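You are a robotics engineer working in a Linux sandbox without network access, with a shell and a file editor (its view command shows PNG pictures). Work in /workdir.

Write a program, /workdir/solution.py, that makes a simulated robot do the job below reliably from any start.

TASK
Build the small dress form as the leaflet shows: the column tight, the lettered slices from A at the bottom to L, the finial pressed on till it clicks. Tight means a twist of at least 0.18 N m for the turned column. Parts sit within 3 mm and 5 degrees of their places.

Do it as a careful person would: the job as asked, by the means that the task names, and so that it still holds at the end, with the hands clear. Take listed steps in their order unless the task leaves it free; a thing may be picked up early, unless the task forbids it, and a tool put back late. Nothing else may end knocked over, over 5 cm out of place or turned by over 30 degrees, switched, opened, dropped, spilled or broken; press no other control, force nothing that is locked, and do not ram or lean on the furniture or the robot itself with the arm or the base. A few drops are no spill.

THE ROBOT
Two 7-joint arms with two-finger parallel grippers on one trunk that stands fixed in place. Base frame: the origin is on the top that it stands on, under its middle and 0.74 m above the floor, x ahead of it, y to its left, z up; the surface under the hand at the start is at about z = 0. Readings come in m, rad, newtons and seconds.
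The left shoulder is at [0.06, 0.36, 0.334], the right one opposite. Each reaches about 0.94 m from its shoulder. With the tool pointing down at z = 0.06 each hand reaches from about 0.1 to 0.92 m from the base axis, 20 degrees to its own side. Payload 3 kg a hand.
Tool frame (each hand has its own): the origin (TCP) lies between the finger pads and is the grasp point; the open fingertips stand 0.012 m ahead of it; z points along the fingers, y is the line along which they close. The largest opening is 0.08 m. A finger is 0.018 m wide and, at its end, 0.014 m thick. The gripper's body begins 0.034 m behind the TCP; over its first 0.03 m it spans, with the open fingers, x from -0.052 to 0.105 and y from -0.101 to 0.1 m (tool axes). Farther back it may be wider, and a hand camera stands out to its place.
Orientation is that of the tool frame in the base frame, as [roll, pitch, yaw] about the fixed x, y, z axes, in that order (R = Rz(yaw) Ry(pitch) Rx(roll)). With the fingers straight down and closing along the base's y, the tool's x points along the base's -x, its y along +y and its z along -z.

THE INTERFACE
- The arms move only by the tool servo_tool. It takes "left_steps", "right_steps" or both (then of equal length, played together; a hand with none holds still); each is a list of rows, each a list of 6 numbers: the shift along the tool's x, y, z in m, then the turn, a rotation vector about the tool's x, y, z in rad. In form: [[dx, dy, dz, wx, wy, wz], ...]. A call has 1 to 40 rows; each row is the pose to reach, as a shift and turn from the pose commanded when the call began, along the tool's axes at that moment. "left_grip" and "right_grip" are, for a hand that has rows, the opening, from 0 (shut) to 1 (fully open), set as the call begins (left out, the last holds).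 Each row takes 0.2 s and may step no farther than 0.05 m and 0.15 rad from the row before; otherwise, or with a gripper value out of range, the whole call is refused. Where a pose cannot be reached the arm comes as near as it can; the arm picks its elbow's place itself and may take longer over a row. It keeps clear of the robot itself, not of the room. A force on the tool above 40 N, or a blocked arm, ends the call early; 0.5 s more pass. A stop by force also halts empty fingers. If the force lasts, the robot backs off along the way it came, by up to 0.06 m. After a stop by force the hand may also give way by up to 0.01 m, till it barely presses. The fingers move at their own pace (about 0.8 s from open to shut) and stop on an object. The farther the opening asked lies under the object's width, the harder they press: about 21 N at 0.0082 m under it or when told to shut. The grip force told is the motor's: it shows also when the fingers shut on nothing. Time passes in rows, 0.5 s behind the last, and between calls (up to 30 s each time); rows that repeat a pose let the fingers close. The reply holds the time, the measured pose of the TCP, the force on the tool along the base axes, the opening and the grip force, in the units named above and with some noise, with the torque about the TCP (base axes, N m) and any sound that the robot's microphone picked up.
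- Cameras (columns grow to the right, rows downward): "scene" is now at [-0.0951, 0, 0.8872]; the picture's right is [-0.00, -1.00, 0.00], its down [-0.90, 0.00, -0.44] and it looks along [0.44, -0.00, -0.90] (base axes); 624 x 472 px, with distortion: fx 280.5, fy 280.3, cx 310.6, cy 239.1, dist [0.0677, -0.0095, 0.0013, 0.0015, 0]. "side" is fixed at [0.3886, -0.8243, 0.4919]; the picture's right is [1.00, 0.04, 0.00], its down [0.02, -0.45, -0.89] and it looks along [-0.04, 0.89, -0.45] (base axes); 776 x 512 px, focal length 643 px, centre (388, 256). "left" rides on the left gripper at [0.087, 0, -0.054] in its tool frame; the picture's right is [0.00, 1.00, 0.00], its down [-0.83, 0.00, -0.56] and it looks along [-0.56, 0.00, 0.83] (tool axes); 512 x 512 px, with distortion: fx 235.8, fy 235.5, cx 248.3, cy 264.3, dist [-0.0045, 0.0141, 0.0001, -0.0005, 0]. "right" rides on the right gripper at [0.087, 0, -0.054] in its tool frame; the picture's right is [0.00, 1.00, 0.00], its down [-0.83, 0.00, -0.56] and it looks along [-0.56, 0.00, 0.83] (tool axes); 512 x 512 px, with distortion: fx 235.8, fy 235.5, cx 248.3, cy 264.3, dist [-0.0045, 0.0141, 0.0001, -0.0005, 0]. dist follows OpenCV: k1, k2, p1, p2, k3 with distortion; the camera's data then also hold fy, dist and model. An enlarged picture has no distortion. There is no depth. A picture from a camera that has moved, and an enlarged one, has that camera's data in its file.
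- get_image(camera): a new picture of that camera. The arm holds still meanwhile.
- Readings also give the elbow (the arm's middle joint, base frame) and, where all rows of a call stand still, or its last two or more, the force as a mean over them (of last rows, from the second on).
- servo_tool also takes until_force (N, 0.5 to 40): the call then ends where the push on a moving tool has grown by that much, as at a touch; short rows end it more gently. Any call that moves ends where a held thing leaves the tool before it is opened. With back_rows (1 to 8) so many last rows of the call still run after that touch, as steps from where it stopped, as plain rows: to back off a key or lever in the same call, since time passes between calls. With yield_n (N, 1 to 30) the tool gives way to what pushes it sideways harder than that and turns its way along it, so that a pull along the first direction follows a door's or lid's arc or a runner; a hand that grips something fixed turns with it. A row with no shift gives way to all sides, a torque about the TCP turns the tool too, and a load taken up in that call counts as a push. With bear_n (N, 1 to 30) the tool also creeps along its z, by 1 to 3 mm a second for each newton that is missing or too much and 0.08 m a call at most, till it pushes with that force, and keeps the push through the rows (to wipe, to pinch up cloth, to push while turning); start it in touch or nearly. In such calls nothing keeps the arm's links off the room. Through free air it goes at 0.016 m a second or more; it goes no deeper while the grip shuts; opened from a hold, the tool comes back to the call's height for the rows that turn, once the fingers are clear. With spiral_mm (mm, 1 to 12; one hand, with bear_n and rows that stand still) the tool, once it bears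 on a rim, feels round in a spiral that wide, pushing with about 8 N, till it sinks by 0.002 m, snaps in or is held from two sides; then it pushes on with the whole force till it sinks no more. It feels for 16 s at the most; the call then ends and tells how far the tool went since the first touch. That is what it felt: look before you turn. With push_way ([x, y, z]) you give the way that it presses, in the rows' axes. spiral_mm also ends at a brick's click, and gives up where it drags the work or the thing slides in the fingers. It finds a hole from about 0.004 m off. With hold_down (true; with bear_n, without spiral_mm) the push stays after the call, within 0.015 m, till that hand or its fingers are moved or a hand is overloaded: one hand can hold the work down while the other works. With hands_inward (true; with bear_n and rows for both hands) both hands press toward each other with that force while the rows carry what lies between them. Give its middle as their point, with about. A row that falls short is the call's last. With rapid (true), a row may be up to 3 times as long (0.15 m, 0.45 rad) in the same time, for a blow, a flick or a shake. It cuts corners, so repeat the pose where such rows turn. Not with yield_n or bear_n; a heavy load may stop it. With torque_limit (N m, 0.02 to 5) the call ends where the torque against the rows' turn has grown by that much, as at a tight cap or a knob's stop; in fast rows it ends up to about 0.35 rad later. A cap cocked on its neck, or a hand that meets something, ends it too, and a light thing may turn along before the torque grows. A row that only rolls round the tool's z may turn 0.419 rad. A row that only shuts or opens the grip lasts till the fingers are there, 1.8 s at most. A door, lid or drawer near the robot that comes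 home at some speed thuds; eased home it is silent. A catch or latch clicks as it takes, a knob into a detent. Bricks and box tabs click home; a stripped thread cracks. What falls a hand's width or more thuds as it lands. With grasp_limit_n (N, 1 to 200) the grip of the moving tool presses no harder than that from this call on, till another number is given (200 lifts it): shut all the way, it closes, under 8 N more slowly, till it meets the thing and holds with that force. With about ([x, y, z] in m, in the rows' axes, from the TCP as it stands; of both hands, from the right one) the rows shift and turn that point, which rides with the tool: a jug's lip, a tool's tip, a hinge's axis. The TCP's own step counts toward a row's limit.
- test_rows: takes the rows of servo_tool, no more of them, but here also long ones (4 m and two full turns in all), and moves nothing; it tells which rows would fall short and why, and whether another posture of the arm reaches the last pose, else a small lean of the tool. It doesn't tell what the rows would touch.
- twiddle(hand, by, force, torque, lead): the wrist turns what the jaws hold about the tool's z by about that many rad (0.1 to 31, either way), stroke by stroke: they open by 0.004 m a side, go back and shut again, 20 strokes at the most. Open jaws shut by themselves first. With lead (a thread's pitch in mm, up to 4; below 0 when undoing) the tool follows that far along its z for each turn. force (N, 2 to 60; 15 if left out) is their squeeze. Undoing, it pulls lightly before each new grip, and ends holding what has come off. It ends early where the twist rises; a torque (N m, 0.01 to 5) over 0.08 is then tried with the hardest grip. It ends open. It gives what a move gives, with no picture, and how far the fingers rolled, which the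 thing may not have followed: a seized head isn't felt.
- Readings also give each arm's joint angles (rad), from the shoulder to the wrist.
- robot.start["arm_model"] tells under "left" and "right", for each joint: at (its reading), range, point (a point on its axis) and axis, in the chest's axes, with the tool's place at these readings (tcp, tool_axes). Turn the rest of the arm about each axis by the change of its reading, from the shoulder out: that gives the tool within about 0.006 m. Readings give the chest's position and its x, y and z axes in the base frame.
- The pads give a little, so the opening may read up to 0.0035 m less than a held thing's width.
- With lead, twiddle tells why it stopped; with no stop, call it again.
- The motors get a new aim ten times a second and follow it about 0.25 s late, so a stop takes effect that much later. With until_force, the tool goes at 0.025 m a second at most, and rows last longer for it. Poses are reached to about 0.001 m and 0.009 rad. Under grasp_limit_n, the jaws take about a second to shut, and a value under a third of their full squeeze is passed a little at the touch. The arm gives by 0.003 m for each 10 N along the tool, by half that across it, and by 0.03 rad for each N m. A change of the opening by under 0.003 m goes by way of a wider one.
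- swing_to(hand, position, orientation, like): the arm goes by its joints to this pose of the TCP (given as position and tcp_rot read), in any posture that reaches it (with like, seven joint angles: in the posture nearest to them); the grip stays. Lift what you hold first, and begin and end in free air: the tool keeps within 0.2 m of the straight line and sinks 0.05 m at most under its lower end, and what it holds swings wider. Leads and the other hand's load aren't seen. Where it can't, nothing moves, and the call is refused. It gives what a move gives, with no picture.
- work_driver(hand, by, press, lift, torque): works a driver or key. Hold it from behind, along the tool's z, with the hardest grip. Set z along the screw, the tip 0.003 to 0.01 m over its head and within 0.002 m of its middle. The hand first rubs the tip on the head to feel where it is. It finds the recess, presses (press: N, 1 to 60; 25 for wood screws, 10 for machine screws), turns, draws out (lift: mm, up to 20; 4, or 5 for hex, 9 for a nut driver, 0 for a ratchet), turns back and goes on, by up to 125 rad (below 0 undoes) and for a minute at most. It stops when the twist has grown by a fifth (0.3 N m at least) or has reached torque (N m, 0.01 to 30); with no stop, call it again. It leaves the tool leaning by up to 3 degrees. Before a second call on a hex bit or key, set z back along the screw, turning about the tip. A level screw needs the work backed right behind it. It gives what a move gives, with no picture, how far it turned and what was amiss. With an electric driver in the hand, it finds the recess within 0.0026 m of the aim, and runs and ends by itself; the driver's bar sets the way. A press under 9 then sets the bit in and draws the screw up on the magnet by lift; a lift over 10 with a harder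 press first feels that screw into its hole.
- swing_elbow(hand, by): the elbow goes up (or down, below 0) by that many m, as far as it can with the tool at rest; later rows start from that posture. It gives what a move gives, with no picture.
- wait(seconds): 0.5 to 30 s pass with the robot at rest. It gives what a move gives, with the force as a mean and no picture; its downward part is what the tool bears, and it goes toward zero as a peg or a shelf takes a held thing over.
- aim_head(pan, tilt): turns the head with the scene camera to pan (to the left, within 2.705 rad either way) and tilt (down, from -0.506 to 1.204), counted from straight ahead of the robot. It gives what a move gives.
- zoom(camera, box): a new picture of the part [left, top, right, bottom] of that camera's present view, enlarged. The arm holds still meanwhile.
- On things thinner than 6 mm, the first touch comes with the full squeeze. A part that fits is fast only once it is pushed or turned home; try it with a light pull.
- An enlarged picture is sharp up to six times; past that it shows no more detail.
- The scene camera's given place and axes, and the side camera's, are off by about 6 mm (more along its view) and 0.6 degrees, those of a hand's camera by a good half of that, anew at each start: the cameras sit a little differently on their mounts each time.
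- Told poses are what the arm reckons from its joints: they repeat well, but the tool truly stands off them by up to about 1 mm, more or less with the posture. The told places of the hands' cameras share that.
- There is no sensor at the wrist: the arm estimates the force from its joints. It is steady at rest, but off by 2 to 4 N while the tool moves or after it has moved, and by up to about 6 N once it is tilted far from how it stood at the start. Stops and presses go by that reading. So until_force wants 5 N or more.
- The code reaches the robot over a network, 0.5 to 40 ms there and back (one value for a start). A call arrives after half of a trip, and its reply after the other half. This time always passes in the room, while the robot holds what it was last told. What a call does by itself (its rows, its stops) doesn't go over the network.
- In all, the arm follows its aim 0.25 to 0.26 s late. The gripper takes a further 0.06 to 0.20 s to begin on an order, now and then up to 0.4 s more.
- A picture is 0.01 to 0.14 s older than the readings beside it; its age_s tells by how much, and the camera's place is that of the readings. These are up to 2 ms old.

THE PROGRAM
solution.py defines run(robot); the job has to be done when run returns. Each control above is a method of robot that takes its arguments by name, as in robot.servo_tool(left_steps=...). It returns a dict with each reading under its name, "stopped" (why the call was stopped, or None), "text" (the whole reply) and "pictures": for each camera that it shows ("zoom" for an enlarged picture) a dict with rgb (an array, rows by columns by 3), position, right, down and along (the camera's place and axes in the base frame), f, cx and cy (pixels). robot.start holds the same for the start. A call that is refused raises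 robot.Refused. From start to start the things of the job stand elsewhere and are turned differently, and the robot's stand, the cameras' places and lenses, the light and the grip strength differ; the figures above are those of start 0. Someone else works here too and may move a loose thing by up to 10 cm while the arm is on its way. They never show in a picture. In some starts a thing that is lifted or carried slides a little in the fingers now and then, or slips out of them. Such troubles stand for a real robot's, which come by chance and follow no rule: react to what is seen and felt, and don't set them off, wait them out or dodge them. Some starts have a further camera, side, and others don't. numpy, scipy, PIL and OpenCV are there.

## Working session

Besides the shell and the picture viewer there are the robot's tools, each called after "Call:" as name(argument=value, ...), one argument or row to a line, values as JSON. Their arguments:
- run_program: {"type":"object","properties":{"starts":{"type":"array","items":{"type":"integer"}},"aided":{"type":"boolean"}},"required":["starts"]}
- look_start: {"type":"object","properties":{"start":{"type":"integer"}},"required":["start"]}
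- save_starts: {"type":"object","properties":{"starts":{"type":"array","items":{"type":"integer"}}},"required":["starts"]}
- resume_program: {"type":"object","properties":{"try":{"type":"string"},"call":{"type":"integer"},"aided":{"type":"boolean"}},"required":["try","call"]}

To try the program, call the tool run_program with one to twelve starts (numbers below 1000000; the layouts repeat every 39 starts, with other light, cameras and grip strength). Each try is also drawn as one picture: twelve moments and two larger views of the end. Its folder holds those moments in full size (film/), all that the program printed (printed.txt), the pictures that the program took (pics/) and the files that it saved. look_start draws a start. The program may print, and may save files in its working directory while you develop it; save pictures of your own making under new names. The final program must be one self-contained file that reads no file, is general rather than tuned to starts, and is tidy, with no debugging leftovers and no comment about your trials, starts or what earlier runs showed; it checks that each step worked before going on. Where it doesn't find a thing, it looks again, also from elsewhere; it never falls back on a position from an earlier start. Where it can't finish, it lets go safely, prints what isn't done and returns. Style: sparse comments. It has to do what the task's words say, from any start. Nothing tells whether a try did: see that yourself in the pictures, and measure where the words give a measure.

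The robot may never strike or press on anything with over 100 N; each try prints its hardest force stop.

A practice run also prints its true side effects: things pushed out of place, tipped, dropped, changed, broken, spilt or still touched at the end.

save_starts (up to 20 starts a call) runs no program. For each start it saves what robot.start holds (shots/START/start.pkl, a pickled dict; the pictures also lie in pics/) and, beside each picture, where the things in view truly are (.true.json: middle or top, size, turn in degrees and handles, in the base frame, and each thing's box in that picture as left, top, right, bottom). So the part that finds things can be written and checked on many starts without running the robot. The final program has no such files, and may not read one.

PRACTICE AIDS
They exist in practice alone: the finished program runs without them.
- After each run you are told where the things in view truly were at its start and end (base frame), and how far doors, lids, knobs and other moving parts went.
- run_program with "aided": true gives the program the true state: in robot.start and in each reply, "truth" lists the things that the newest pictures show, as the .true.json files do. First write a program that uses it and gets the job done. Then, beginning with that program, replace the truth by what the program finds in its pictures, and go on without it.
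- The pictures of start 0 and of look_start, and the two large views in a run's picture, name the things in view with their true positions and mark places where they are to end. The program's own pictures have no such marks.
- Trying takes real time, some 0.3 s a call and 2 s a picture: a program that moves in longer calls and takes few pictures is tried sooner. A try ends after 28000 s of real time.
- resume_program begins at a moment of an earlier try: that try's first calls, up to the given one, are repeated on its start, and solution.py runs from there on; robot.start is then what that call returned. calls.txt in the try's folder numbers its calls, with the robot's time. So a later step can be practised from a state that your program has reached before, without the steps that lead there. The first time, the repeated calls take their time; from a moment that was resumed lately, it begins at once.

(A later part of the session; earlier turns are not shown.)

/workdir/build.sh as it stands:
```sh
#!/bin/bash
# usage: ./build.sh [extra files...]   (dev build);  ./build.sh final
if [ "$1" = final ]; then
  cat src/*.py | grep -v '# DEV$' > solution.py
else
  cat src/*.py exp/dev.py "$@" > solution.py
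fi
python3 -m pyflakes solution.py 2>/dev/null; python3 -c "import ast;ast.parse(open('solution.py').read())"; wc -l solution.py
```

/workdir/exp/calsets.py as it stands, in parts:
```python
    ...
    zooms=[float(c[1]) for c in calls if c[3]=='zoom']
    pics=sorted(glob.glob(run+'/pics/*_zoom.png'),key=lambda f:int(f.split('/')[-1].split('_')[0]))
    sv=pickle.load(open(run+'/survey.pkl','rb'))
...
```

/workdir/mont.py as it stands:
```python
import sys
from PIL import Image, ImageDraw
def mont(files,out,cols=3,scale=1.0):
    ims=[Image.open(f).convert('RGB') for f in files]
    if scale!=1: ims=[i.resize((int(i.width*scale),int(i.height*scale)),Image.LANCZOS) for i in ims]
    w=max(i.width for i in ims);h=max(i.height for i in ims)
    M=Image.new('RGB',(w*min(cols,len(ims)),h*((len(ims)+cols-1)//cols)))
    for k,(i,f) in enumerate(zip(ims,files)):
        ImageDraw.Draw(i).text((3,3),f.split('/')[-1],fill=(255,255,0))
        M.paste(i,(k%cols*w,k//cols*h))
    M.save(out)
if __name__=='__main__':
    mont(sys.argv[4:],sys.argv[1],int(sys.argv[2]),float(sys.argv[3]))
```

```bash
cd /workdir; ./build.sh final; cp solution.py old/final_v3.py; diff old/final_v2.py solution.py; grep -nE "DEV|truth|log\(|open\(|pickle|checkpoint|dump\(|imwrite|TODO" solution.py; grep -n "^import\|^from" solution.py; python3 -m pyflakes solution.py 2>&1 | head; grep -nE "^\s*#" solution.py | grep -v -- "-----" | cut -c1-150
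```

```text
2026 solution.py
1722c1722,1726
<         self.unfastened, self.looked_around, self.turns = set(), [], 0.0
---
>         self.unfastened, self.looked_around, self.turns, self.early_touches = set(), [], 0.0, 0
> 
>     @property
>     def clicked(self):
>         return bool(self.sounds & {"click", "snap"})
1776c1780,1783
<         if self.lower(arm, target, 7, 0.004) > 0.005:
---
>         early = self.lower(arm, target, 7, 0.004) > 0.005
>         # An early touch at place after place means that the part hangs lower than thought.
>         if early and self.early_touches < 2:
>             self.early_touches += 1
1778a1786
>         self.early_touches = 0
1781c1789
<         if lies_flat(target):
---
>         if lies_flat(target) and not early:
1830c1838
<             rise = self.gauge_tower(arm, pin)
---
>             rise = np.clip(self.gauge_tower(arm, pin), -2.5 * MM, 2.5 * MM)
1841c1849
<                 if left < PROUD.get(name, 0.002):
---
>                 if left < PROUD.get(name, 0.002) or self.clicked:
1853c1861
<         if agreement < LIKELY or T[2, 3] - target[2, 3] > PROUD.get(name, 0.0025):
---
>         if not self.clicked and (agreement < LIKELY or T[2, 3] - target[2, 3] > PROUD.get(name, 0.0025)):
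1927c1935
<             if clicked := self.sounds & {"click", "snap"}:
---
>             if self.clicked:
1931c1939
<         if not clicked or proud > PROUD["finial"] / 2:
---
>         if not self.clicked or proud > PROUD["finial"] / 2:
421:    image = np.log(cv2.GaussianBlur(view.rgb.astype(np.float32), (0, 0), 0.8) + 6)
2:import contextlib
3:import copy
4:import functools
5:import itertools
6:import re
7:from collections import Counter, namedtuple
9:import cv2
10:import numpy as np
11:from scipy import ndimage
12:from scipy.optimize import least_squares
13:from scipy.spatial.transform import Rotation
python3.13: No module named pyflakes
18:# Shares of a part's edges that must be found in a picture.
222:# Outlines of the printed letters on the slices' tops: x, y pairs in tenths of a mm.
250:# Half length, depth to the front and depth to the back of the oval plates, in mm.
282:# How many pixels away edges are looked for, round by round, when a guess is poor.
606:    # Spheres that cover the right arm: link, middle from the link's end, radius, in mm.
648:        # Near the base the elbow bends no farther, so the wrist goes to one side.
707:        # Farther to the side than this, the arm goes only where the table has been seen.
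935:        # The robot keeps its hands well away from the bases of its arms.
1023:            # Out of a tight place, rows may get through where a swing does not.
1030:# What a grip is good for; one that will do for mounting will also do for carrying.
1032:# tool is the hand's pose in the part's frame.
1034:# part is the part's pose in the tool frame.
1036:# A place to squeeze, with the fingertips' height over the part's bottom; lengths in mm.
1042:# Where a toppled round part is taken, in mm from its bottom.
1082:                # With the hand to one side, a closing finger pushes the part to the middle.
1097:        # The touch is in the middle of the face, or on the hand's side of it.
1249:        # The head's bracket turns with it.
1265:                # What is not on the table is a drawing on a leaflet.
1343:# The part whose pin another part goes onto, where that is not the part right under it.
1407:            # The hip plate sets the way that all slices face.
1634:        # A small change higher up is the play of the joints.
1683:                    # It has been taken for one of the other things on the table.
1701:        # A part that seems sunk into the table or the foot is nearer to the camera.
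1711:# The twist that is aimed at for the column, and the least that will do.
1713:# How far above its seat a part may stand before it is screwed or pressed home.
1776:        # A part that has turned in the fingers is put straight only if the hand has room to lean.
1781:        # An early touch at place after place means that the part hangs lower than thought.
1898:                # Bearing down keeps the foot from turning along.
1909:            # A stop before the thread's end may be mere rubbing; no stop after it means that the fingers slide.
```

Call:
run_program(
  starts=[3906,7837,11738,15615,19525,23433,27335,31213,35102,39009,42919,46828],
)

```text
start 3906: the program ran to its end; ended at 717 s after 636 calls; force stops 0; side effects: none; picture: runs/045_start3906/film.png
truly, at the start (base frame, m): form foot middle [0.354, 0.446, 0.022], turned -95.0 degrees; column collar middle [0.279, 0.3, 0.005], turned 86.0 degrees; hip plate middle [0.49, 0.446, 0.011], turned -76.0 degrees; form slice middle [0.373, 0.576, 0.01], turned -87.0 degrees; form slice middle [0.221, 0.15, 0.01], turned -99.0 degrees; form slice middle [0.185, 0.74, 0.01], turned 1.0 degrees; form slice middle [0.373, 0.276, 0.01], turned -165.0 degrees; form slice middle [0.482, 0.688, 0.01], turned 153.0 degrees; form slice middle [0.521, 0.169, 0.01], turned 48.0 degrees; form slice middle [0.483, 0.601, 0.01], turned 98.0 degrees; form slice middle [0.157, 0.249, 0.01], turned -13.0 degrees; form slice middle [0.319, 0.681, 0.01], turned 19.0 degrees; form slice middle [0.359, 0.166, 0.01], turned -21.0 degrees; form slice middle [0.137, 0.562, 0.01], turned 146.0 degrees; form slice middle [0.463, 0.257, 0.011], turned -114.0 degrees; form neck middle [0.273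, 0.871, 0.019], turned -86.0 degrees
truly, at the end (base frame, m): form foot middle [0.355, 0.446, 0.022], turned -95.0 degrees; column collar middle [0.355, 0.446, 0.027], turned 125.0 degrees; hip plate middle [0.356, 0.444, 0.092], turned -135.0 degrees; form slice middle [0.356, 0.444, 0.106], turned -135.0 degrees; form slice middle [0.357, 0.443, 0.119], turned -135.0 degrees; form slice middle [0.357, 0.444, 0.132], turned -135.0 degrees; form slice middle [0.356, 0.445, 0.145], turned -135.0 degrees; form slice middle [0.355, 0.446, 0.158], turned -135.0 degrees; form slice middle [0.354, 0.446, 0.171], turned -135.0 degrees; form slice middle [0.354, 0.447, 0.184], turned -135.0 degrees; form slice middle [0.354, 0.447, 0.197], turned -135.0 degrees; form slice middle [0.353, 0.449, 0.21], turned -135.0 degrees; form slice middle [0.355, 0.447, 0.223], turned -135.0 degrees; form slice middle [0.357, 0.445, 0.236], turned -135.0 degrees; form slice middle [0.358, 0.445, 0.25], turned -135.0 degrees; form neck middle [0.357, 0.446, 0.271], turned 116.0 degrees
Trying again: it found no way there; nothing moved.
Trying again: K has moved or fallen.
The dress form is built.

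start 7837: the program ran to its end; ended at 798 s after 667 calls; force stops 2, the hardest at 41 N; side effects: none; picture: runs/045_start7837/film.png
truly, at the start (base frame, m): form foot middle [0.342, 0.43, 0.022], turned -98.0 degrees; column collar middle [0.189, 0.665, 0.005], turned 92.0 degrees; hip plate middle [0.491, 0.452, 0.011], turned -63.0 degrees; form slice middle [0.316, 0.549, 0.01], turned -167.0 degrees; form slice middle [0.26, 0.128, 0.01], turned 59.0 degrees; form slice middle [0.281, 0.724, 0.01], turned 72.0 degrees; form slice middle [0.382, 0.259, 0.01], turned -98.0 degrees; form slice middle [0.495, 0.628, 0.01], turned 94.0 degrees; form slice middle [0.541, 0.162, 0.01], turned -179.0 degrees; form slice middle [0.421, 0.572, 0.01], turned -62.0 degrees; form slice middle [0.18, 0.28, 0.01], turned -169.0 degrees; form slice middle [0.381, 0.744, 0.01], turned -84.0 degrees; form slice middle [0.286, 0.28, 0.01], turned 32.0 degrees; form slice middle [0.169, 0.508, 0.01], turned -15.0 degrees; form slice middle [0.453, 0.284, 0.011], turned 82.0 degrees; form neck middle [0.372, 0.648, 0.019], turned 113.0 degrees
truly, at the end (base frame, m): form foot middle [0.343, 0.432, 0.022], turned -142.0 degrees; column collar middle [0.344, 0.432, 0.027], turned 21.0 degrees; hip plate middle [0.344, 0.431, 0.092], turned -158.0 degrees; form slice middle [0.344, 0.431, 0.106], turned -158.0 degrees; form slice middle [0.344, 0.43, 0.119], turned -158.0 degrees; form slice middle [0.344, 0.431, 0.132], turned -158.0 degrees; form slice middle [0.344, 0.432, 0.145], turned -158.0 degrees; form slice middle [0.343, 0.433, 0.158], turned -158.0 degrees; form slice middle [0.343, 0.434, 0.171], turned -158.0 degrees; form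 slice middle [0.343, 0.434, 0.184], turned -158.0 degrees; form slice middle [0.343, 0.435, 0.197], turned -158.0 degrees; form slice middle [0.342, 0.437, 0.21], turned -158.0 degrees; form slice middle [0.343, 0.434, 0.223], turned -158.0 degrees; form slice middle [0.345, 0.432, 0.236], turned -158.0 degrees; form slice middle [0.345, 0.431, 0.25], turned -158.0 degrees; form neck middle [0.345, 0.433, 0.271], turned 161.0 degrees
Trying again: something is in the way under A.
Trying again: the left hand fell short.
Trying again: the left hand fell short.
The dress form is built.

start 11738: the program ran to its end; ended at 670 s after 561 calls; force stops 0; side effects: none; picture: runs/045_start11738/film.png
truly, at the start (base frame, m): form foot middle [0.369, 0.03, 0.022], turned 74.0 degrees; column collar middle [0.143, -0.044, 0.005], turned -22.0 degrees; hip plate middle [0.493, 0.025, 0.011], turned -103.0 degrees; form slice middle [0.367, 0.189, 0.01], turned -93.0 degrees; form slice middle [0.135, -0.21, 0.01], turned 22.0 degrees; form slice middle [0.208, 0.277, 0.01], turned 83.0 degrees; form slice middle [0.375, -0.115, 0.01], turned -146.0 degrees; form slice middle [0.552, 0.381, 0.01], turned -157.0 degrees; form slice middle [0.41, -0.251, 0.01], turned 159.0 degrees; form slice middle [0.48, 0.189, 0.01], turned -138.0 degrees; form slice middle [0.237, -0.112, 0.01], turned -91.0 degrees; form slice middle [0.352, 0.328, 0.01], turned 178.0 degrees; form slice middle [0.31, -0.211, 0.01], turned 160.0 degrees; form slice middle [0.229, 0.115, 0.01], turned -58.0 degrees; form slice middle [0.468, -0.119, 0.011], turned -103.0 degrees; form neck middle [0.334, 0.432, 0.019], turned 110.0 degrees
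truly, at the end (base frame, m): form foot middle [0.369, 0.029, 0.022], turned 77.0 degrees; column collar middle [0.369, 0.03, 0.027], turned -50.0 degrees; hip plate middle [0.369, 0.028, 0.092], turned -158.0 degrees; form slice middle [0.37, 0.028, 0.106], turned -158.0 degrees; form slice middle [0.37, 0.028, 0.119], turned -158.0 degrees; form slice middle [0.37, 0.028, 0.132], turned -158.0 degrees; form slice middle [0.37, 0.029, 0.145], turned -158.0 degrees; form slice middle [0.37, 0.03, 0.158], turned -159.0 degrees; form slice middle [0.37, 0.031, 0.171], turned -158.0 degrees; form slice middle [0.37, 0.031, 0.184], turned -158.0 degrees; form slice middle [0.369, 0.032, 0.197], turned -158.0 degrees; form slice middle [0.368, 0.034, 0.21], turned -158.0 degrees; form slice middle [0.369, 0.031, 0.223], turned -159.0 degrees; form slice middle [0.37, 0.029, 0.236], turned -159.0 degrees; form slice middle [0.37, 0.028, 0.25], turned -159.0 degrees; form neck middle [0.37, 0.03, 0.271], turned 72.0 degrees
The dress form is built.

start 15615: the program ran to its end; ended at 680 s after 580 calls; force stops 0; side effects: none; picture: runs/045_start15615/film.png
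truly, at the start (base frame, m): form foot middle [0.391, 0.04, 0.022], turned -91.0 degrees; column collar middle [0.251, 0.396, 0.005], turned 145.0 degrees; hip plate middle [0.497, 0.037, 0.011], turned -90.0 degrees; form slice middle [0.385, 0.186, 0.01], turned -3.0 degrees; form slice middle [0.11, -0.164, 0.01], turned -18.0 degrees; form slice middle [0.269, 0.249, 0.01], turned -108.0 degrees; form slice middle [0.317, -0.094, 0.01], turned -56.0 degrees; form slice middle [0.475, 0.289, 0.01], turned -1.0 degrees; form slice middle [0.409, -0.139, 0.01], turned 83.0 degrees; form slice middle [0.474, 0.154, 0.01], turned -106.0 degrees; form slice middle [0.208, -0.15, 0.01], turned 94.0 degrees; form slice middle [0.356, 0.375, 0.01], turned -11.0 degrees; form slice middle [0.329, -0.25, 0.01], turned -136.0 degrees; form slice middle [0.224, 0.051, 0.01], turned -25.0 degrees; form slice middle [0.487, -0.16, 0.011], turned 91.0 degrees; form neck middle [0.163, 0.276, 0.019], turned 126.0 degrees
truly, at the end (base frame, m): form foot middle [0.392, 0.039, 0.022], turned -94.0 degrees; column collar middle [0.392, 0.039, 0.027], turned -139.0 degrees; hip plate middle [0.393, 0.041, 0.092], turned -22.0 degrees; form slice middle [0.393, 0.04, 0.106], turned -22.0 degrees; form slice middle [0.393, 0.041, 0.119], turned -22.0 degrees; form slice middle [0.393, 0.04, 0.132], turned -22.0 degrees; form slice middle [0.393, 0.039, 0.145], turned -23.0 degrees; form slice middle [0.393, 0.038, 0.158], turned -23.0 degrees; form slice middle [0.393, 0.037, 0.171], turned -22.0 degrees; form slice middle [0.393, 0.037, 0.184], turned -22.0 degrees; form slice middle [0.393, 0.036, 0.197], turned -22.0 degrees; form slice middle [0.393, 0.033, 0.21], turned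 -22.0 degrees; form slice middle [0.394, 0.035, 0.223], turned -22.0 degrees; form slice middle [0.395, 0.038, 0.236], turned -22.0 degrees; form slice middle [0.395, 0.039, 0.25], turned -22.0 degrees; form neck middle [0.395, 0.038, 0.271], turned 120.0 degrees
Trying again: it found no way there; nothing moved.
The dress form is built.

start 19525: the program ran to its end; ended at 308 s after 271 calls; force stops 0; side effects: none; picture: runs/045_start19525/film.png
truly, at the start (base frame, m): form foot middle [0.32, -0.02, 0.022], turned -114.0 degrees; column collar middle [0.108, 0.003, 0.005], turned -60.0 degrees; hip plate middle [0.447, -0.036, 0.011], turned -99.0 degrees; form slice middle [0.328, 0.123, 0.01], turned -89.0 degrees; form slice middle [0.244, -0.334, 0.01], turned -92.0 degrees; form slice middle [0.237, 0.31, 0.01], turned -3.0 degrees; form slice middle [0.329, -0.169, 0.01], turned -14.0 degrees; form slice middle [0.479, 0.263, 0.01], turned -79.0 degrees; form slice middle [0.425, -0.291, 0.01], turned -60.0 degrees; form slice middle [0.41, 0.129, 0.01], turned -117.0 degrees; form slice middle [0.082, -0.08, 0.01], turned -163.0 degrees; form slice middle [0.375, 0.264, 0.01], turned 50.0 degrees; form slice middle [0.325, -0.273, 0.01], turned -87.0 degrees; form slice middle [0.185, 0.05, 0.01], turned -95.0 degrees; form slice middle [0.424, -0.163, 0.011], turned 24.0 degrees; form neck middle [0.169, 0.396, 0.019], turned -70.0 degrees
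truly, at the end (base frame, m): form foot middle [0.32, -0.02, 0.022], turned -114.0 degrees; column collar middle [0.32, -0.02, 0.027], turned -49.0 degrees; hip plate middle [0.447, -0.036, 0.011], turned -99.0 degrees; form slice middle [0.331, 0.168, 0.01], turned 0.0 degrees; form slice middle [0.244, -0.334, 0.01], turned -92.0 degrees; form slice middle [0.237, 0.31, 0.01], turned -3.0 degrees; form slice middle [0.329, -0.169, 0.01], turned -14.0 degrees; form slice middle [0.479, 0.263, 0.01], turned -79.0 degrees; form slice middle [0.425, -0.291, 0.01], turned -60.0 degrees; form slice middle [0.41, 0.129, 0.01], turned -117.0 degrees; form slice middle [0.082, -0.08, 0.01], turned -163.0 degrees; form slice middle [0.375, 0.264, 0.01], turned 50.0 degrees; form slice middle [0.325, -0.273, 0.01], turned -87.0 degrees; form slice middle [0.227, -0.165, 0.01], turned -45.0 degrees; form slice middle [0.424, -0.163, 0.011], turned 24.0 degrees; form neck middle [0.169, 0.396, 0.019], turned -70.0 degrees
Trying again: collar has moved or fallen.
Trying again: no hand can get at collar.
Trying again: no hand can get at collar.
Trying again: no hand can get at collar.
Trying again: no hand can get at collar.
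Trying again: no hand can get at collar.
Trying again: no hand can get at collar.
Trying again: no hand can get at collar.
Trying again: no hand can get at collar.
Trying again: no hand can get at collar.
Trying again: no hand can get at collar.
Trying again: no hand can get at collar.
Trying again: no hand can get at collar.
Trying again: no hand can get at collar.
Trying again: no hand can get at collar.
Trying again: no hand can get at collar.
Trying again: no hand can get at collar.
Trying again: no hand can get at collar.
Trying again: no hand can get at collar.
Trying again: collar lies otherwise than thought.
Stopped: collar has moved or fallen.
Not done: collar, column, hip, A, B, C, D, E, F, G, H, I, J, K, L, neck, ring, finial

start 23433: the program ran to its end; ended at 640 s after 549 calls; force stops 0; side effects: none; picture: runs/045_start23433/film.png
truly, at the start (base frame, m): form foot middle [0.415, -0.109, 0.022], turned -79.0 degrees; column collar middle [0.402, 0.243, 0.005], turned -77.0 degrees; hip plate middle [0.258, -0.101, 0.011], turned 53.0 degrees; form slice middle [0.348, 0.037, 0.01], turned -99.0 degrees; form slice middle [0.216, -0.429, 0.01], turned 167.0 degrees; form slice middle [0.164, 0.109, 0.01], turned 125.0 degrees; form slice middle [0.332, -0.258, 0.01], turned -152.0 degrees; form slice middle [0.495, 0.099, 0.01], turned -106.0 degrees; form slice middle [0.486, -0.361, 0.01], turned -110.0 degrees; form slice middle [0.474, 0.007, 0.01], turned 172.0 degrees; form slice middle [0.177, -0.303, 0.01], turned 165.0 degrees; form slice middle [0.382, 0.162, 0.01], turned 72.0 degrees; form slice middle [0.317, -0.362, 0.01], turned -79.0 degrees; form slice middle [0.186, 0.0, 0.01], turned 3.0 degrees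; form slice middle [0.442, -0.269, 0.011], turned -56.0 degrees; form neck middle [0.295, 0.152, 0.019], turned 50.0 degrees
truly, at the end (base frame, m): form foot middle [0.414, -0.108, 0.022], turned -79.0 degrees; column collar middle [0.415, -0.108, 0.027], turned -102.0 degrees; hip plate middle [0.414, -0.107, 0.092], turned 23.0 degrees; form slice middle [0.414, -0.107, 0.106], turned 23.0 degrees; form slice middle [0.414, -0.107, 0.119], turned 23.0 degrees; form slice middle [0.415, -0.107, 0.132], turned 23.0 degrees; form slice middle [0.415, -0.108, 0.145], turned 24.0 degrees; form slice middle [0.416, -0.108, 0.158], turned 24.0 degrees; form slice middle [0.416, -0.109, 0.171], turned 24.0 degrees; form slice middle [0.416, -0.109, 0.184], turned 24.0 degrees; form slice middle [0.417, -0.11, 0.197], turned 24.0 degrees; form slice middle [0.418, -0.113, 0.21], turned 24.0 degrees; form slice middle [0.416, -0.11, 0.223], turned 24.0 degrees; form slice middle [0.415, -0.107, 0.236], turned 24.0 degrees; form slice middle [0.415, -0.107, 0.25], turned 24.0 degrees; form neck middle [0.416, -0.108, 0.271], turned 24.0 degrees
The dress form is built.

start 27335: the program ran to its end; ended at 616 s after 540 calls; force stops 0; side effects: none; picture: runs/045_start27335/film.png
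truly, at the start (base frame, m): form foot middle [0.381, -0.059, 0.022], turned -94.0 degrees; column collar middle [0.165, -0.015, 0.005], turned 22.0 degrees; hip plate middle [0.499, -0.086, 0.011], turned -86.0 degrees; form slice middle [0.342, 0.076, 0.01], turned -65.0 degrees; form slice middle [0.096, -0.179, 0.01], turned 39.0 degrees; form slice middle [0.254, 0.289, 0.01], turned -48.0 degrees; form slice middle [0.384, -0.194, 0.01], turned -81.0 degrees; form slice middle [0.554, 0.241, 0.01], turned 30.0 degrees; form slice middle [0.403, -0.363, 0.01], turned 122.0 degrees; form slice middle [0.461, 0.101, 0.01], turned 169.0 degrees; form slice middle [0.253, -0.194, 0.01], turned -102.0 degrees; form slice middle [0.442, 0.236, 0.01], turned -169.0 degrees; form slice middle [0.303, -0.288, 0.01], turned -5.0 degrees; form slice middle [0.221, 0.09, 0.01], turned -101.0 degrees; form slice middle [0.506, -0.213, 0.011], turned 74.0 degrees; form neck middle [0.233, -0.018, 0.019], turned 71.0 degrees
truly, at the end (base frame, m): form foot middle [0.381, -0.059, 0.022], turned -94.0 degrees; column collar middle [0.381, -0.059, 0.027], turned -6.0 degrees; hip plate middle [0.382, -0.06, 0.092], turned -157.0 degrees; form slice middle [0.382, -0.06, 0.106], turned -157.0 degrees; form slice middle [0.382, -0.061, 0.119], turned -157.0 degrees; form slice middle [0.382, -0.06, 0.132], turned -157.0 degrees; form slice middle [0.382, -0.059, 0.145], turned -157.0 degrees; form slice middle [0.381, -0.058, 0.158], turned -157.0 degrees; form slice middle [0.382, -0.057, 0.171], turned -157.0 degrees; form slice middle [0.381, -0.057, 0.184], turned -157.0 degrees; form slice middle [0.381, -0.057, 0.197], turned -157.0 degrees; form slice middle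 [0.38, -0.055, 0.21], turned -158.0 degrees; form slice middle [0.382, -0.057, 0.223], turned -158.0 degrees; form slice middle [0.382, -0.059, 0.236], turned -158.0 degrees; form slice middle [0.383, -0.06, 0.25], turned -158.0 degrees; form neck middle [0.382, -0.058, 0.271], turned 52.0 degrees
Trying again: H has moved or fallen.
The dress form is built.

start 31213: the program ran to its end; ended at 651 s after 538 calls; force stops 0; side effects: none; picture: runs/045_start31213/film.png
truly, at the start (base frame, m): form foot middle [0.372, -0.056, 0.022], turned -85.0 degrees; column collar middle [0.123, 0.079, 0.005], turned 77.0 degrees; hip plate middle [0.482, 0.023, 0.011], turned 95.0 degrees; form slice middle [0.376, 0.074, 0.01], turned -88.0 degrees; form slice middle [0.186, -0.288, 0.01], turned 163.0 degrees; form slice middle [0.299, 0.217, 0.01], turned -58.0 degrees; form slice middle [0.375, -0.158, 0.01], turned -179.0 degrees; form slice middle [0.541, 0.258, 0.01], turned -164.0 degrees; form slice middle [0.445, -0.28, 0.01], turned -73.0 degrees; form slice middle [0.395, 0.202, 0.01], turned 116.0 degrees; form slice middle [0.196, -0.11, 0.01], turned 102.0 degrees; form slice middle [0.403, 0.329, 0.01], turned 152.0 degrees; form slice middle [0.308, -0.244, 0.01], turned -80.0 degrees; form slice middle [0.224, 0.1, 0.01], turned 7.0 degrees; form slice middle [0.484, -0.108, 0.011], turned 97.0 degrees; form neck middle [0.189, 0.0, 0.019], turned 114.0 degrees
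truly, at the end (base frame, m): form foot middle [0.372, -0.056, 0.022], turned -85.0 degrees; hip plate middle [0.372, -0.058, 0.092], turned 180.0 degrees; form slice middle [0.372, -0.058, 0.106], turned 180.0 degrees; form slice middle [0.372, -0.058, 0.119], turned 180.0 degrees; form slice middle [0.373, -0.058, 0.132], turned -180.0 degrees; form slice middle [0.373, -0.057, 0.145], turned -180.0 degrees; form slice middle [0.373, -0.056, 0.158], turned -180.0 degrees; form slice middle [0.373, -0.056, 0.171], turned -180.0 degrees; form slice middle [0.373, -0.055, 0.184], turned -180.0 degrees; form slice middle [0.373, -0.054, 0.197], turned -180.0 degrees; form slice middle [0.373, -0.052, 0.21], turned -180.0 degrees; form slice middle [0.373, -0.054, 0.223], turned -180.0 degrees; form slice middle [0.373, -0.057, 0.236], turned -180.0 degrees; form slice middle [0.373, -0.058, 0.25], turned -180.0 degrees; form neck middle [0.373, -0.057, 0.271], turned 95.0 degrees; neck disc middle [0.373, -0.057, 0.276], turned 61.0 degrees
The dress form is built.

start 35102: the program ran to its end; ended at 742 s after 628 calls; force stops 0; side effects: none; picture: runs/045_start35102/film.png
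truly, at the start (base frame, m): form foot middle [0.362, 0.132, 0.022], turned 176.0 degrees; column collar middle [0.193, 0.151, 0.005], turned -28.0 degrees; hip plate middle [0.482, 0.144, 0.011], turned -110.0 degrees; form slice middle [0.362, 0.293, 0.01], turned -101.0 degrees; form slice middle [0.211, -0.148, 0.01], turned 122.0 degrees; form slice middle [0.249, 0.405, 0.01], turned -89.0 degrees; form slice middle [0.325, 0.01, 0.01], turned -155.0 degrees; form slice middle [0.468, 0.402, 0.01], turned 164.0 degrees; form slice middle [0.497, -0.148, 0.01], turned -109.0 degrees; form slice middle [0.453, 0.306, 0.01], turned 120.0 degrees; form slice middle [0.122, -0.028, 0.01], turned 77.0 degrees; form slice middle [0.362, 0.437, 0.01], turned -73.0 degrees; form slice middle [0.375, -0.109, 0.01], turned 143.0 degrees; form slice middle [0.179, 0.239, 0.01], turned 60.0 degrees; form slice middle [0.48, 0.039, 0.011], turned 107.0 degrees; form neck middle [0.201, 0.498, 0.019], turned -175.0 degrees
truly, at the end (base frame, m): form foot middle [0.362, 0.132, 0.022], turned 176.0 degrees; column collar middle [0.362, 0.133, 0.027], turned -31.0 degrees; hip plate middle [0.363, 0.131, 0.092], turned -157.0 degrees; form slice middle [0.363, 0.132, 0.106], turned -157.0 degrees; form slice middle [0.364, 0.131, 0.119], turned -157.0 degrees; form slice middle [0.364, 0.132, 0.132], turned -157.0 degrees; form slice middle [0.363, 0.132, 0.145], turned -157.0 degrees; form slice middle [0.363, 0.133, 0.158], turned -157.0 degrees; form slice middle [0.362, 0.133, 0.171], turned -157.0 degrees; form slice middle [0.362, 0.134, 0.184], turned -157.0 degrees; form slice middle [0.362, 0.135, 0.197], turned -157.0 degrees; form slice middle [0.361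, 0.138, 0.21], turned -157.0 degrees; form slice middle [0.362, 0.136, 0.223], turned -157.0 degrees; form slice middle [0.363, 0.133, 0.236], turned -157.0 degrees; form slice middle [0.363, 0.133, 0.25], turned -157.0 degrees; form neck middle [0.362, 0.134, 0.271], turned 95.0 degrees
Trying again: collar has moved or fallen.
Trying again: A has moved or fallen.
Trying again: B has moved or fallen.
Trying again: G has moved or fallen.
Trying again: K has moved or fallen.
The dress form is built.

start 39009: the program ran to its end; ended at 624 s after 541 calls; force stops 0; side effects: none; picture: runs/045_start39009/film.png
truly, at the start (base frame, m): form foot middle [0.357, 0.042, 0.022], turned -94.0 degrees; column collar middle [0.289, 0.207, 0.005], turned -150.0 degrees; hip plate middle [0.484, 0.001, 0.011], turned -90.0 degrees; form slice middle [0.375, 0.172, 0.01], turned -93.0 degrees; form slice middle [0.241, -0.249, 0.01], turned -136.0 degrees; form slice middle [0.257, 0.311, 0.01], turned -118.0 degrees; form slice middle [0.339, -0.108, 0.01], turned -16.0 degrees; form slice middle [0.464, 0.333, 0.01], turned 170.0 degrees; form slice middle [0.559, -0.248, 0.01], turned 76.0 degrees; form slice middle [0.478, 0.158, 0.01], turned 165.0 degrees; form slice middle [0.149, -0.103, 0.01], turned 139.0 degrees; form slice middle [0.357, 0.334, 0.01], turned 115.0 degrees; form slice middle [0.396, -0.252, 0.01], turned -47.0 degrees; form slice middle [0.208, 0.112, 0.01], turned -105.0 degrees; form slice middle [0.483, -0.11, 0.011], turned 63.0 degrees; form neck middle [0.131, 0.143, 0.019], turned -136.0 degrees
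truly, at the end (base frame, m): form foot middle [0.358, 0.041, 0.022], turned -96.0 degrees; column collar middle [0.358, 0.041, 0.027], turned -164.0 degrees; hip plate middle [0.359, 0.039, 0.092], turned -157.0 degrees; form slice middle [0.359, 0.039, 0.106], turned -157.0 degrees; form slice middle [0.36, 0.038, 0.119], turned -157.0 degrees; form slice middle [0.36, 0.039, 0.132], turned -157.0 degrees; form slice middle [0.359, 0.04, 0.145], turned -158.0 degrees; form slice middle [0.358, 0.041, 0.158], turned -158.0 degrees; form slice middle [0.359, 0.041, 0.171], turned -158.0 degrees; form slice middle [0.358, 0.042, 0.184], turned -158.0 degrees; form slice middle [0.358, 0.043, 0.197], turned -158.0 degrees; form slice middle [0.357, 0.045, 0.21], turned -158.0 degrees; form slice middle [0.358, 0.043, 0.223], turned -159.0 degrees; form slice middle [0.36, 0.04, 0.236], turned -159.0 degrees; form slice middle [0.36, 0.039, 0.25], turned -159.0 degrees; form neck middle [0.36, 0.04, 0.271], turned -103.0 degrees
Trying again: it found no way there; nothing moved.
Trying again: it found no way there; nothing moved.
Trying again: neck has moved or fallen.
The dress form is built.

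start 42919: the program ran to its end; ended at 667 s after 559 calls; force stops 0; side effects: none; picture: runs/045_start42919/film.png
truly, at the start (base frame, m): form foot middle [0.376, 0.004, 0.022], turned -90.0 degrees; column collar middle [0.276, 0.395, 0.005], turned 161.0 degrees; hip plate middle [0.486, 0.019, 0.011], turned -90.0 degrees; form slice middle [0.357, 0.158, 0.01], turned -31.0 degrees; form slice middle [0.263, -0.274, 0.01], turned 179.0 degrees; form slice middle [0.293, 0.319, 0.01], turned -160.0 degrees; form slice middle [0.362, -0.14, 0.01], turned 119.0 degrees; form slice middle [0.548, 0.349, 0.01], turned -161.0 degrees; form slice middle [0.457, -0.257, 0.01], turned -76.0 degrees; form slice middle [0.47, 0.186, 0.01], turned 166.0 degrees; form slice middle [0.275, -0.062, 0.01], turned 88.0 degrees; form slice middle [0.394, 0.34, 0.01], turned -102.0 degrees; form slice middle [0.373, -0.252, 0.01], turned -74.0 degrees; form slice middle [0.241, 0.105, 0.01], turned 80.0 degrees; form slice middle [0.467, -0.17, 0.011], turned 145.0 degrees; form neck middle [0.086, 0.168, 0.019], turned 10.0 degrees
truly, at the end (base frame, m): form foot middle [0.323, 0.053, 0.022], turned -87.0 degrees; column collar middle [0.323, 0.053, 0.027], turned -46.0 degrees; hip plate middle [0.323, 0.052, 0.092], turned -180.0 degrees; form slice middle [0.323, 0.052, 0.106], turned -180.0 degrees; form slice middle [0.323, 0.051, 0.119], turned -180.0 degrees; form slice middle [0.323, 0.052, 0.132], turned -180.0 degrees; form slice middle [0.323, 0.052, 0.145], turned -180.0 degrees; form slice middle [0.323, 0.054, 0.158], turned 180.0 degrees; form slice middle [0.324, 0.055, 0.171], turned 180.0 degrees; form slice middle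 [0.324, 0.055, 0.184], turned 180.0 degrees; form slice middle [0.324, 0.056, 0.197], turned 180.0 degrees; form slice middle [0.324, 0.058, 0.21], turned 180.0 degrees; form slice middle [0.324, 0.056, 0.223], turned 180.0 degrees; form slice middle [0.324, 0.053, 0.236], turned 179.0 degrees; form slice middle [0.323, 0.053, 0.25], turned 180.0 degrees; form neck middle [0.323, 0.054, 0.271], turned 50.0 degrees
Trying again: foot is not seen where it was put.
The dress form is built.

start 46828: the program ran to its end; ended at 579 s after 512 calls; force stops 0; side effects: none; picture: runs/045_start46828/film.png
truly, at the start (base frame, m): form foot middle [0.402, -0.132, 0.022], turned -176.0 degrees; column collar middle [0.242, -0.021, 0.005], turned 140.0 degrees; hip plate middle [0.457, 0.267, 0.011], turned -150.0 degrees; form slice middle [0.412, -0.001, 0.01], turned 62.0 degrees; form slice middle [0.297, -0.347, 0.01], turned 90.0 degrees; form slice middle [0.284, 0.139, 0.01], turned 174.0 degrees; form slice middle [0.385, -0.253, 0.01], turned 169.0 degrees; form slice middle [0.503, 0.157, 0.01], turned -92.0 degrees; form slice middle [0.473, -0.349, 0.01], turned 3.0 degrees; form slice middle [0.5, 0.062, 0.01], turned 104.0 degrees; form slice middle [0.188, -0.368, 0.01], turned -94.0 degrees; form slice middle [0.404, 0.135, 0.01], turned -77.0 degrees; form slice middle [0.381, -0.394, 0.01], turned -88.0 degrees; form slice middle [0.161, 0.048, 0.01], turned 88.0 degrees; form slice middle [0.494, -0.272, 0.011], turned 102.0 degrees; form neck middle [0.133, 0.203, 0.019], turned 157.0 degrees
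truly, at the end (base frame, m): form foot middle [0.403, -0.132, 0.022], turned -176.0 degrees; column collar middle [0.402, -0.131, 0.027], turned 145.0 degrees; hip plate middle [0.402, -0.13, 0.092], turned 22.0 degrees; form slice middle [0.402, -0.13, 0.106], turned 22.0 degrees; form slice middle [0.402, -0.129, 0.119], turned 22.0 degrees; form slice middle [0.403, -0.13, 0.132], turned 22.0 degrees; form slice middle [0.403, -0.131, 0.145], turned 22.0 degrees; form slice middle [0.403, -0.132, 0.158], turned 22.0 degrees; form slice middle [0.404, -0.133, 0.171], turned 22.0 degrees; form slice middle [0.404, -0.133, 0.184], turned 22.0 degrees; form slice middle [0.404, -0.134, 0.197], turned 22.0 degrees; form slice middle [0.406, -0.136, 0.21], turned 21.0 degrees; form slice middle [0.405, -0.134, 0.223], turned 21.0 degrees; form slice middle [0.404, -0.131, 0.236], turned 21.0 degrees; form slice middle [0.403, -0.13, 0.25], turned 21.0 degrees; form neck middle [0.404, -0.132, 0.271], turned 108.0 degrees
The dress form is built.
```

```bash
cd /workdir; awk '$2<175' runs/045_start19525/calls.txt | awk '{printf "%s:%s:%s  ", $1,$2,substr($4,1,5)} NR%10==0{print ""}' | tail -9; echo; ls runs/045_start19525/pics/*.png | wc -l; ls runs/045_start19525/pics/*.png | xargs -n1 basename | sed 's/_zoom.png//' | tr '\n' ' '
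```

```text
31:31.9:zoom  32:35.8:swing  33:35.8:zoom  34:37.8:swing  35:37.8:zoom  36:40.2:swing  37:40.2:zoom  38:42.8:swing  39:42.9:zoom  40:57.8:servo  
41:61.4:swing  42:65.2:swing  43:66.3:servo  44:66.3:zoom  45:67.1:servo  46:68.2:servo  47:69.4:servo  48:70.1:servo  49:73.6:servo  50:74.5:servo  
51:76.2:swing  52:77.8:swing  53:80.2:swing  54:82.3:swing  55:85.6:swing  56:85.6:zoom  57:85.9:zoom  58:87.3:servo  59:89.7:swing  60:92.4:swing  
61:95.1:swing  62:95.8:servo  63:95.8:zoom  64:96.6:servo  65:97.7:servo  66:97.8:zoom  67:99.4:servo  68:100.5:servo  69:101.3:servo  70:103.6:swing  
71:104.8:servo  72:110.6:swing  73:110.6:zoom  74:110.9:zoom  75:111.0:zoom  76:111.1:zoom  77:114.1:swing  78:116.5:swing  79:116.6:zoom  80:116.9:zoom  
81:121.1:swing  82:124.7:swing  83:125.4:servo  84:126.9:servo  85:126.9:zoom  86:127.8:servo  87:130.6:swing  88:136.0:swing  89:137.5:servo  90:138.2:servo  
91:138.3:zoom  92:139.8:swing  93:141.3:swing  94:142.0:servo  95:142.1:zoom  96:144.9:swing  97:147.7:swing  98:151.9:swing  99:152.7:servo  100:152.7:zoom  
101:154.6:swing  102:155.3:servo  103:156.0:servo  104:156.0:zoom  105:157.5:swing  106:158.3:servo  107:158.3:zoom  108:164.7:servo  109:166.2:swing  110:170.1:swing  
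111:171.0:servo  112:171.0:zoom  113:171.8:servo  114:173.5:servo  115:173.5:zoom  116:174.7:servo  
127
000_left.png 000_right.png 000_scene.png 000_side.png 003 008 009 010 011 012 013 015 016 017 021 022 025 026 029 031 033 036 038 041 043 046 053 068 069 076 080 089 090 091 092 096 097 103 110 114 121 125 128 134 138 144 157 160 164 173 177 183 194 195 196 197 200 201 202 203 205 206 207 208 210 211 212 213 215 216 217 218 220 221 222 223 225 226 227 228 231 232 233 234 236 237 238 239 241 242 243 244 246 247 248 249 251 252 253 254 256 257 258 259 262 263 264 265 267 268 269 270 272 273 274 275 277 278 279 280 282 283 284 285 289 294 297 
```

```bash
cd /workdir; python3 mont.py /tmp/a.png 7 0.35 $(for n in 053 068 069 076 080 089 090 091 092 096 097 103 110 114 121 125 128 134 138 144 157 160 194 195 196 197 289 294 297; do echo runs/045_start19525/pics/${n}_zoom.png; done)
```

```text
(no output)
```

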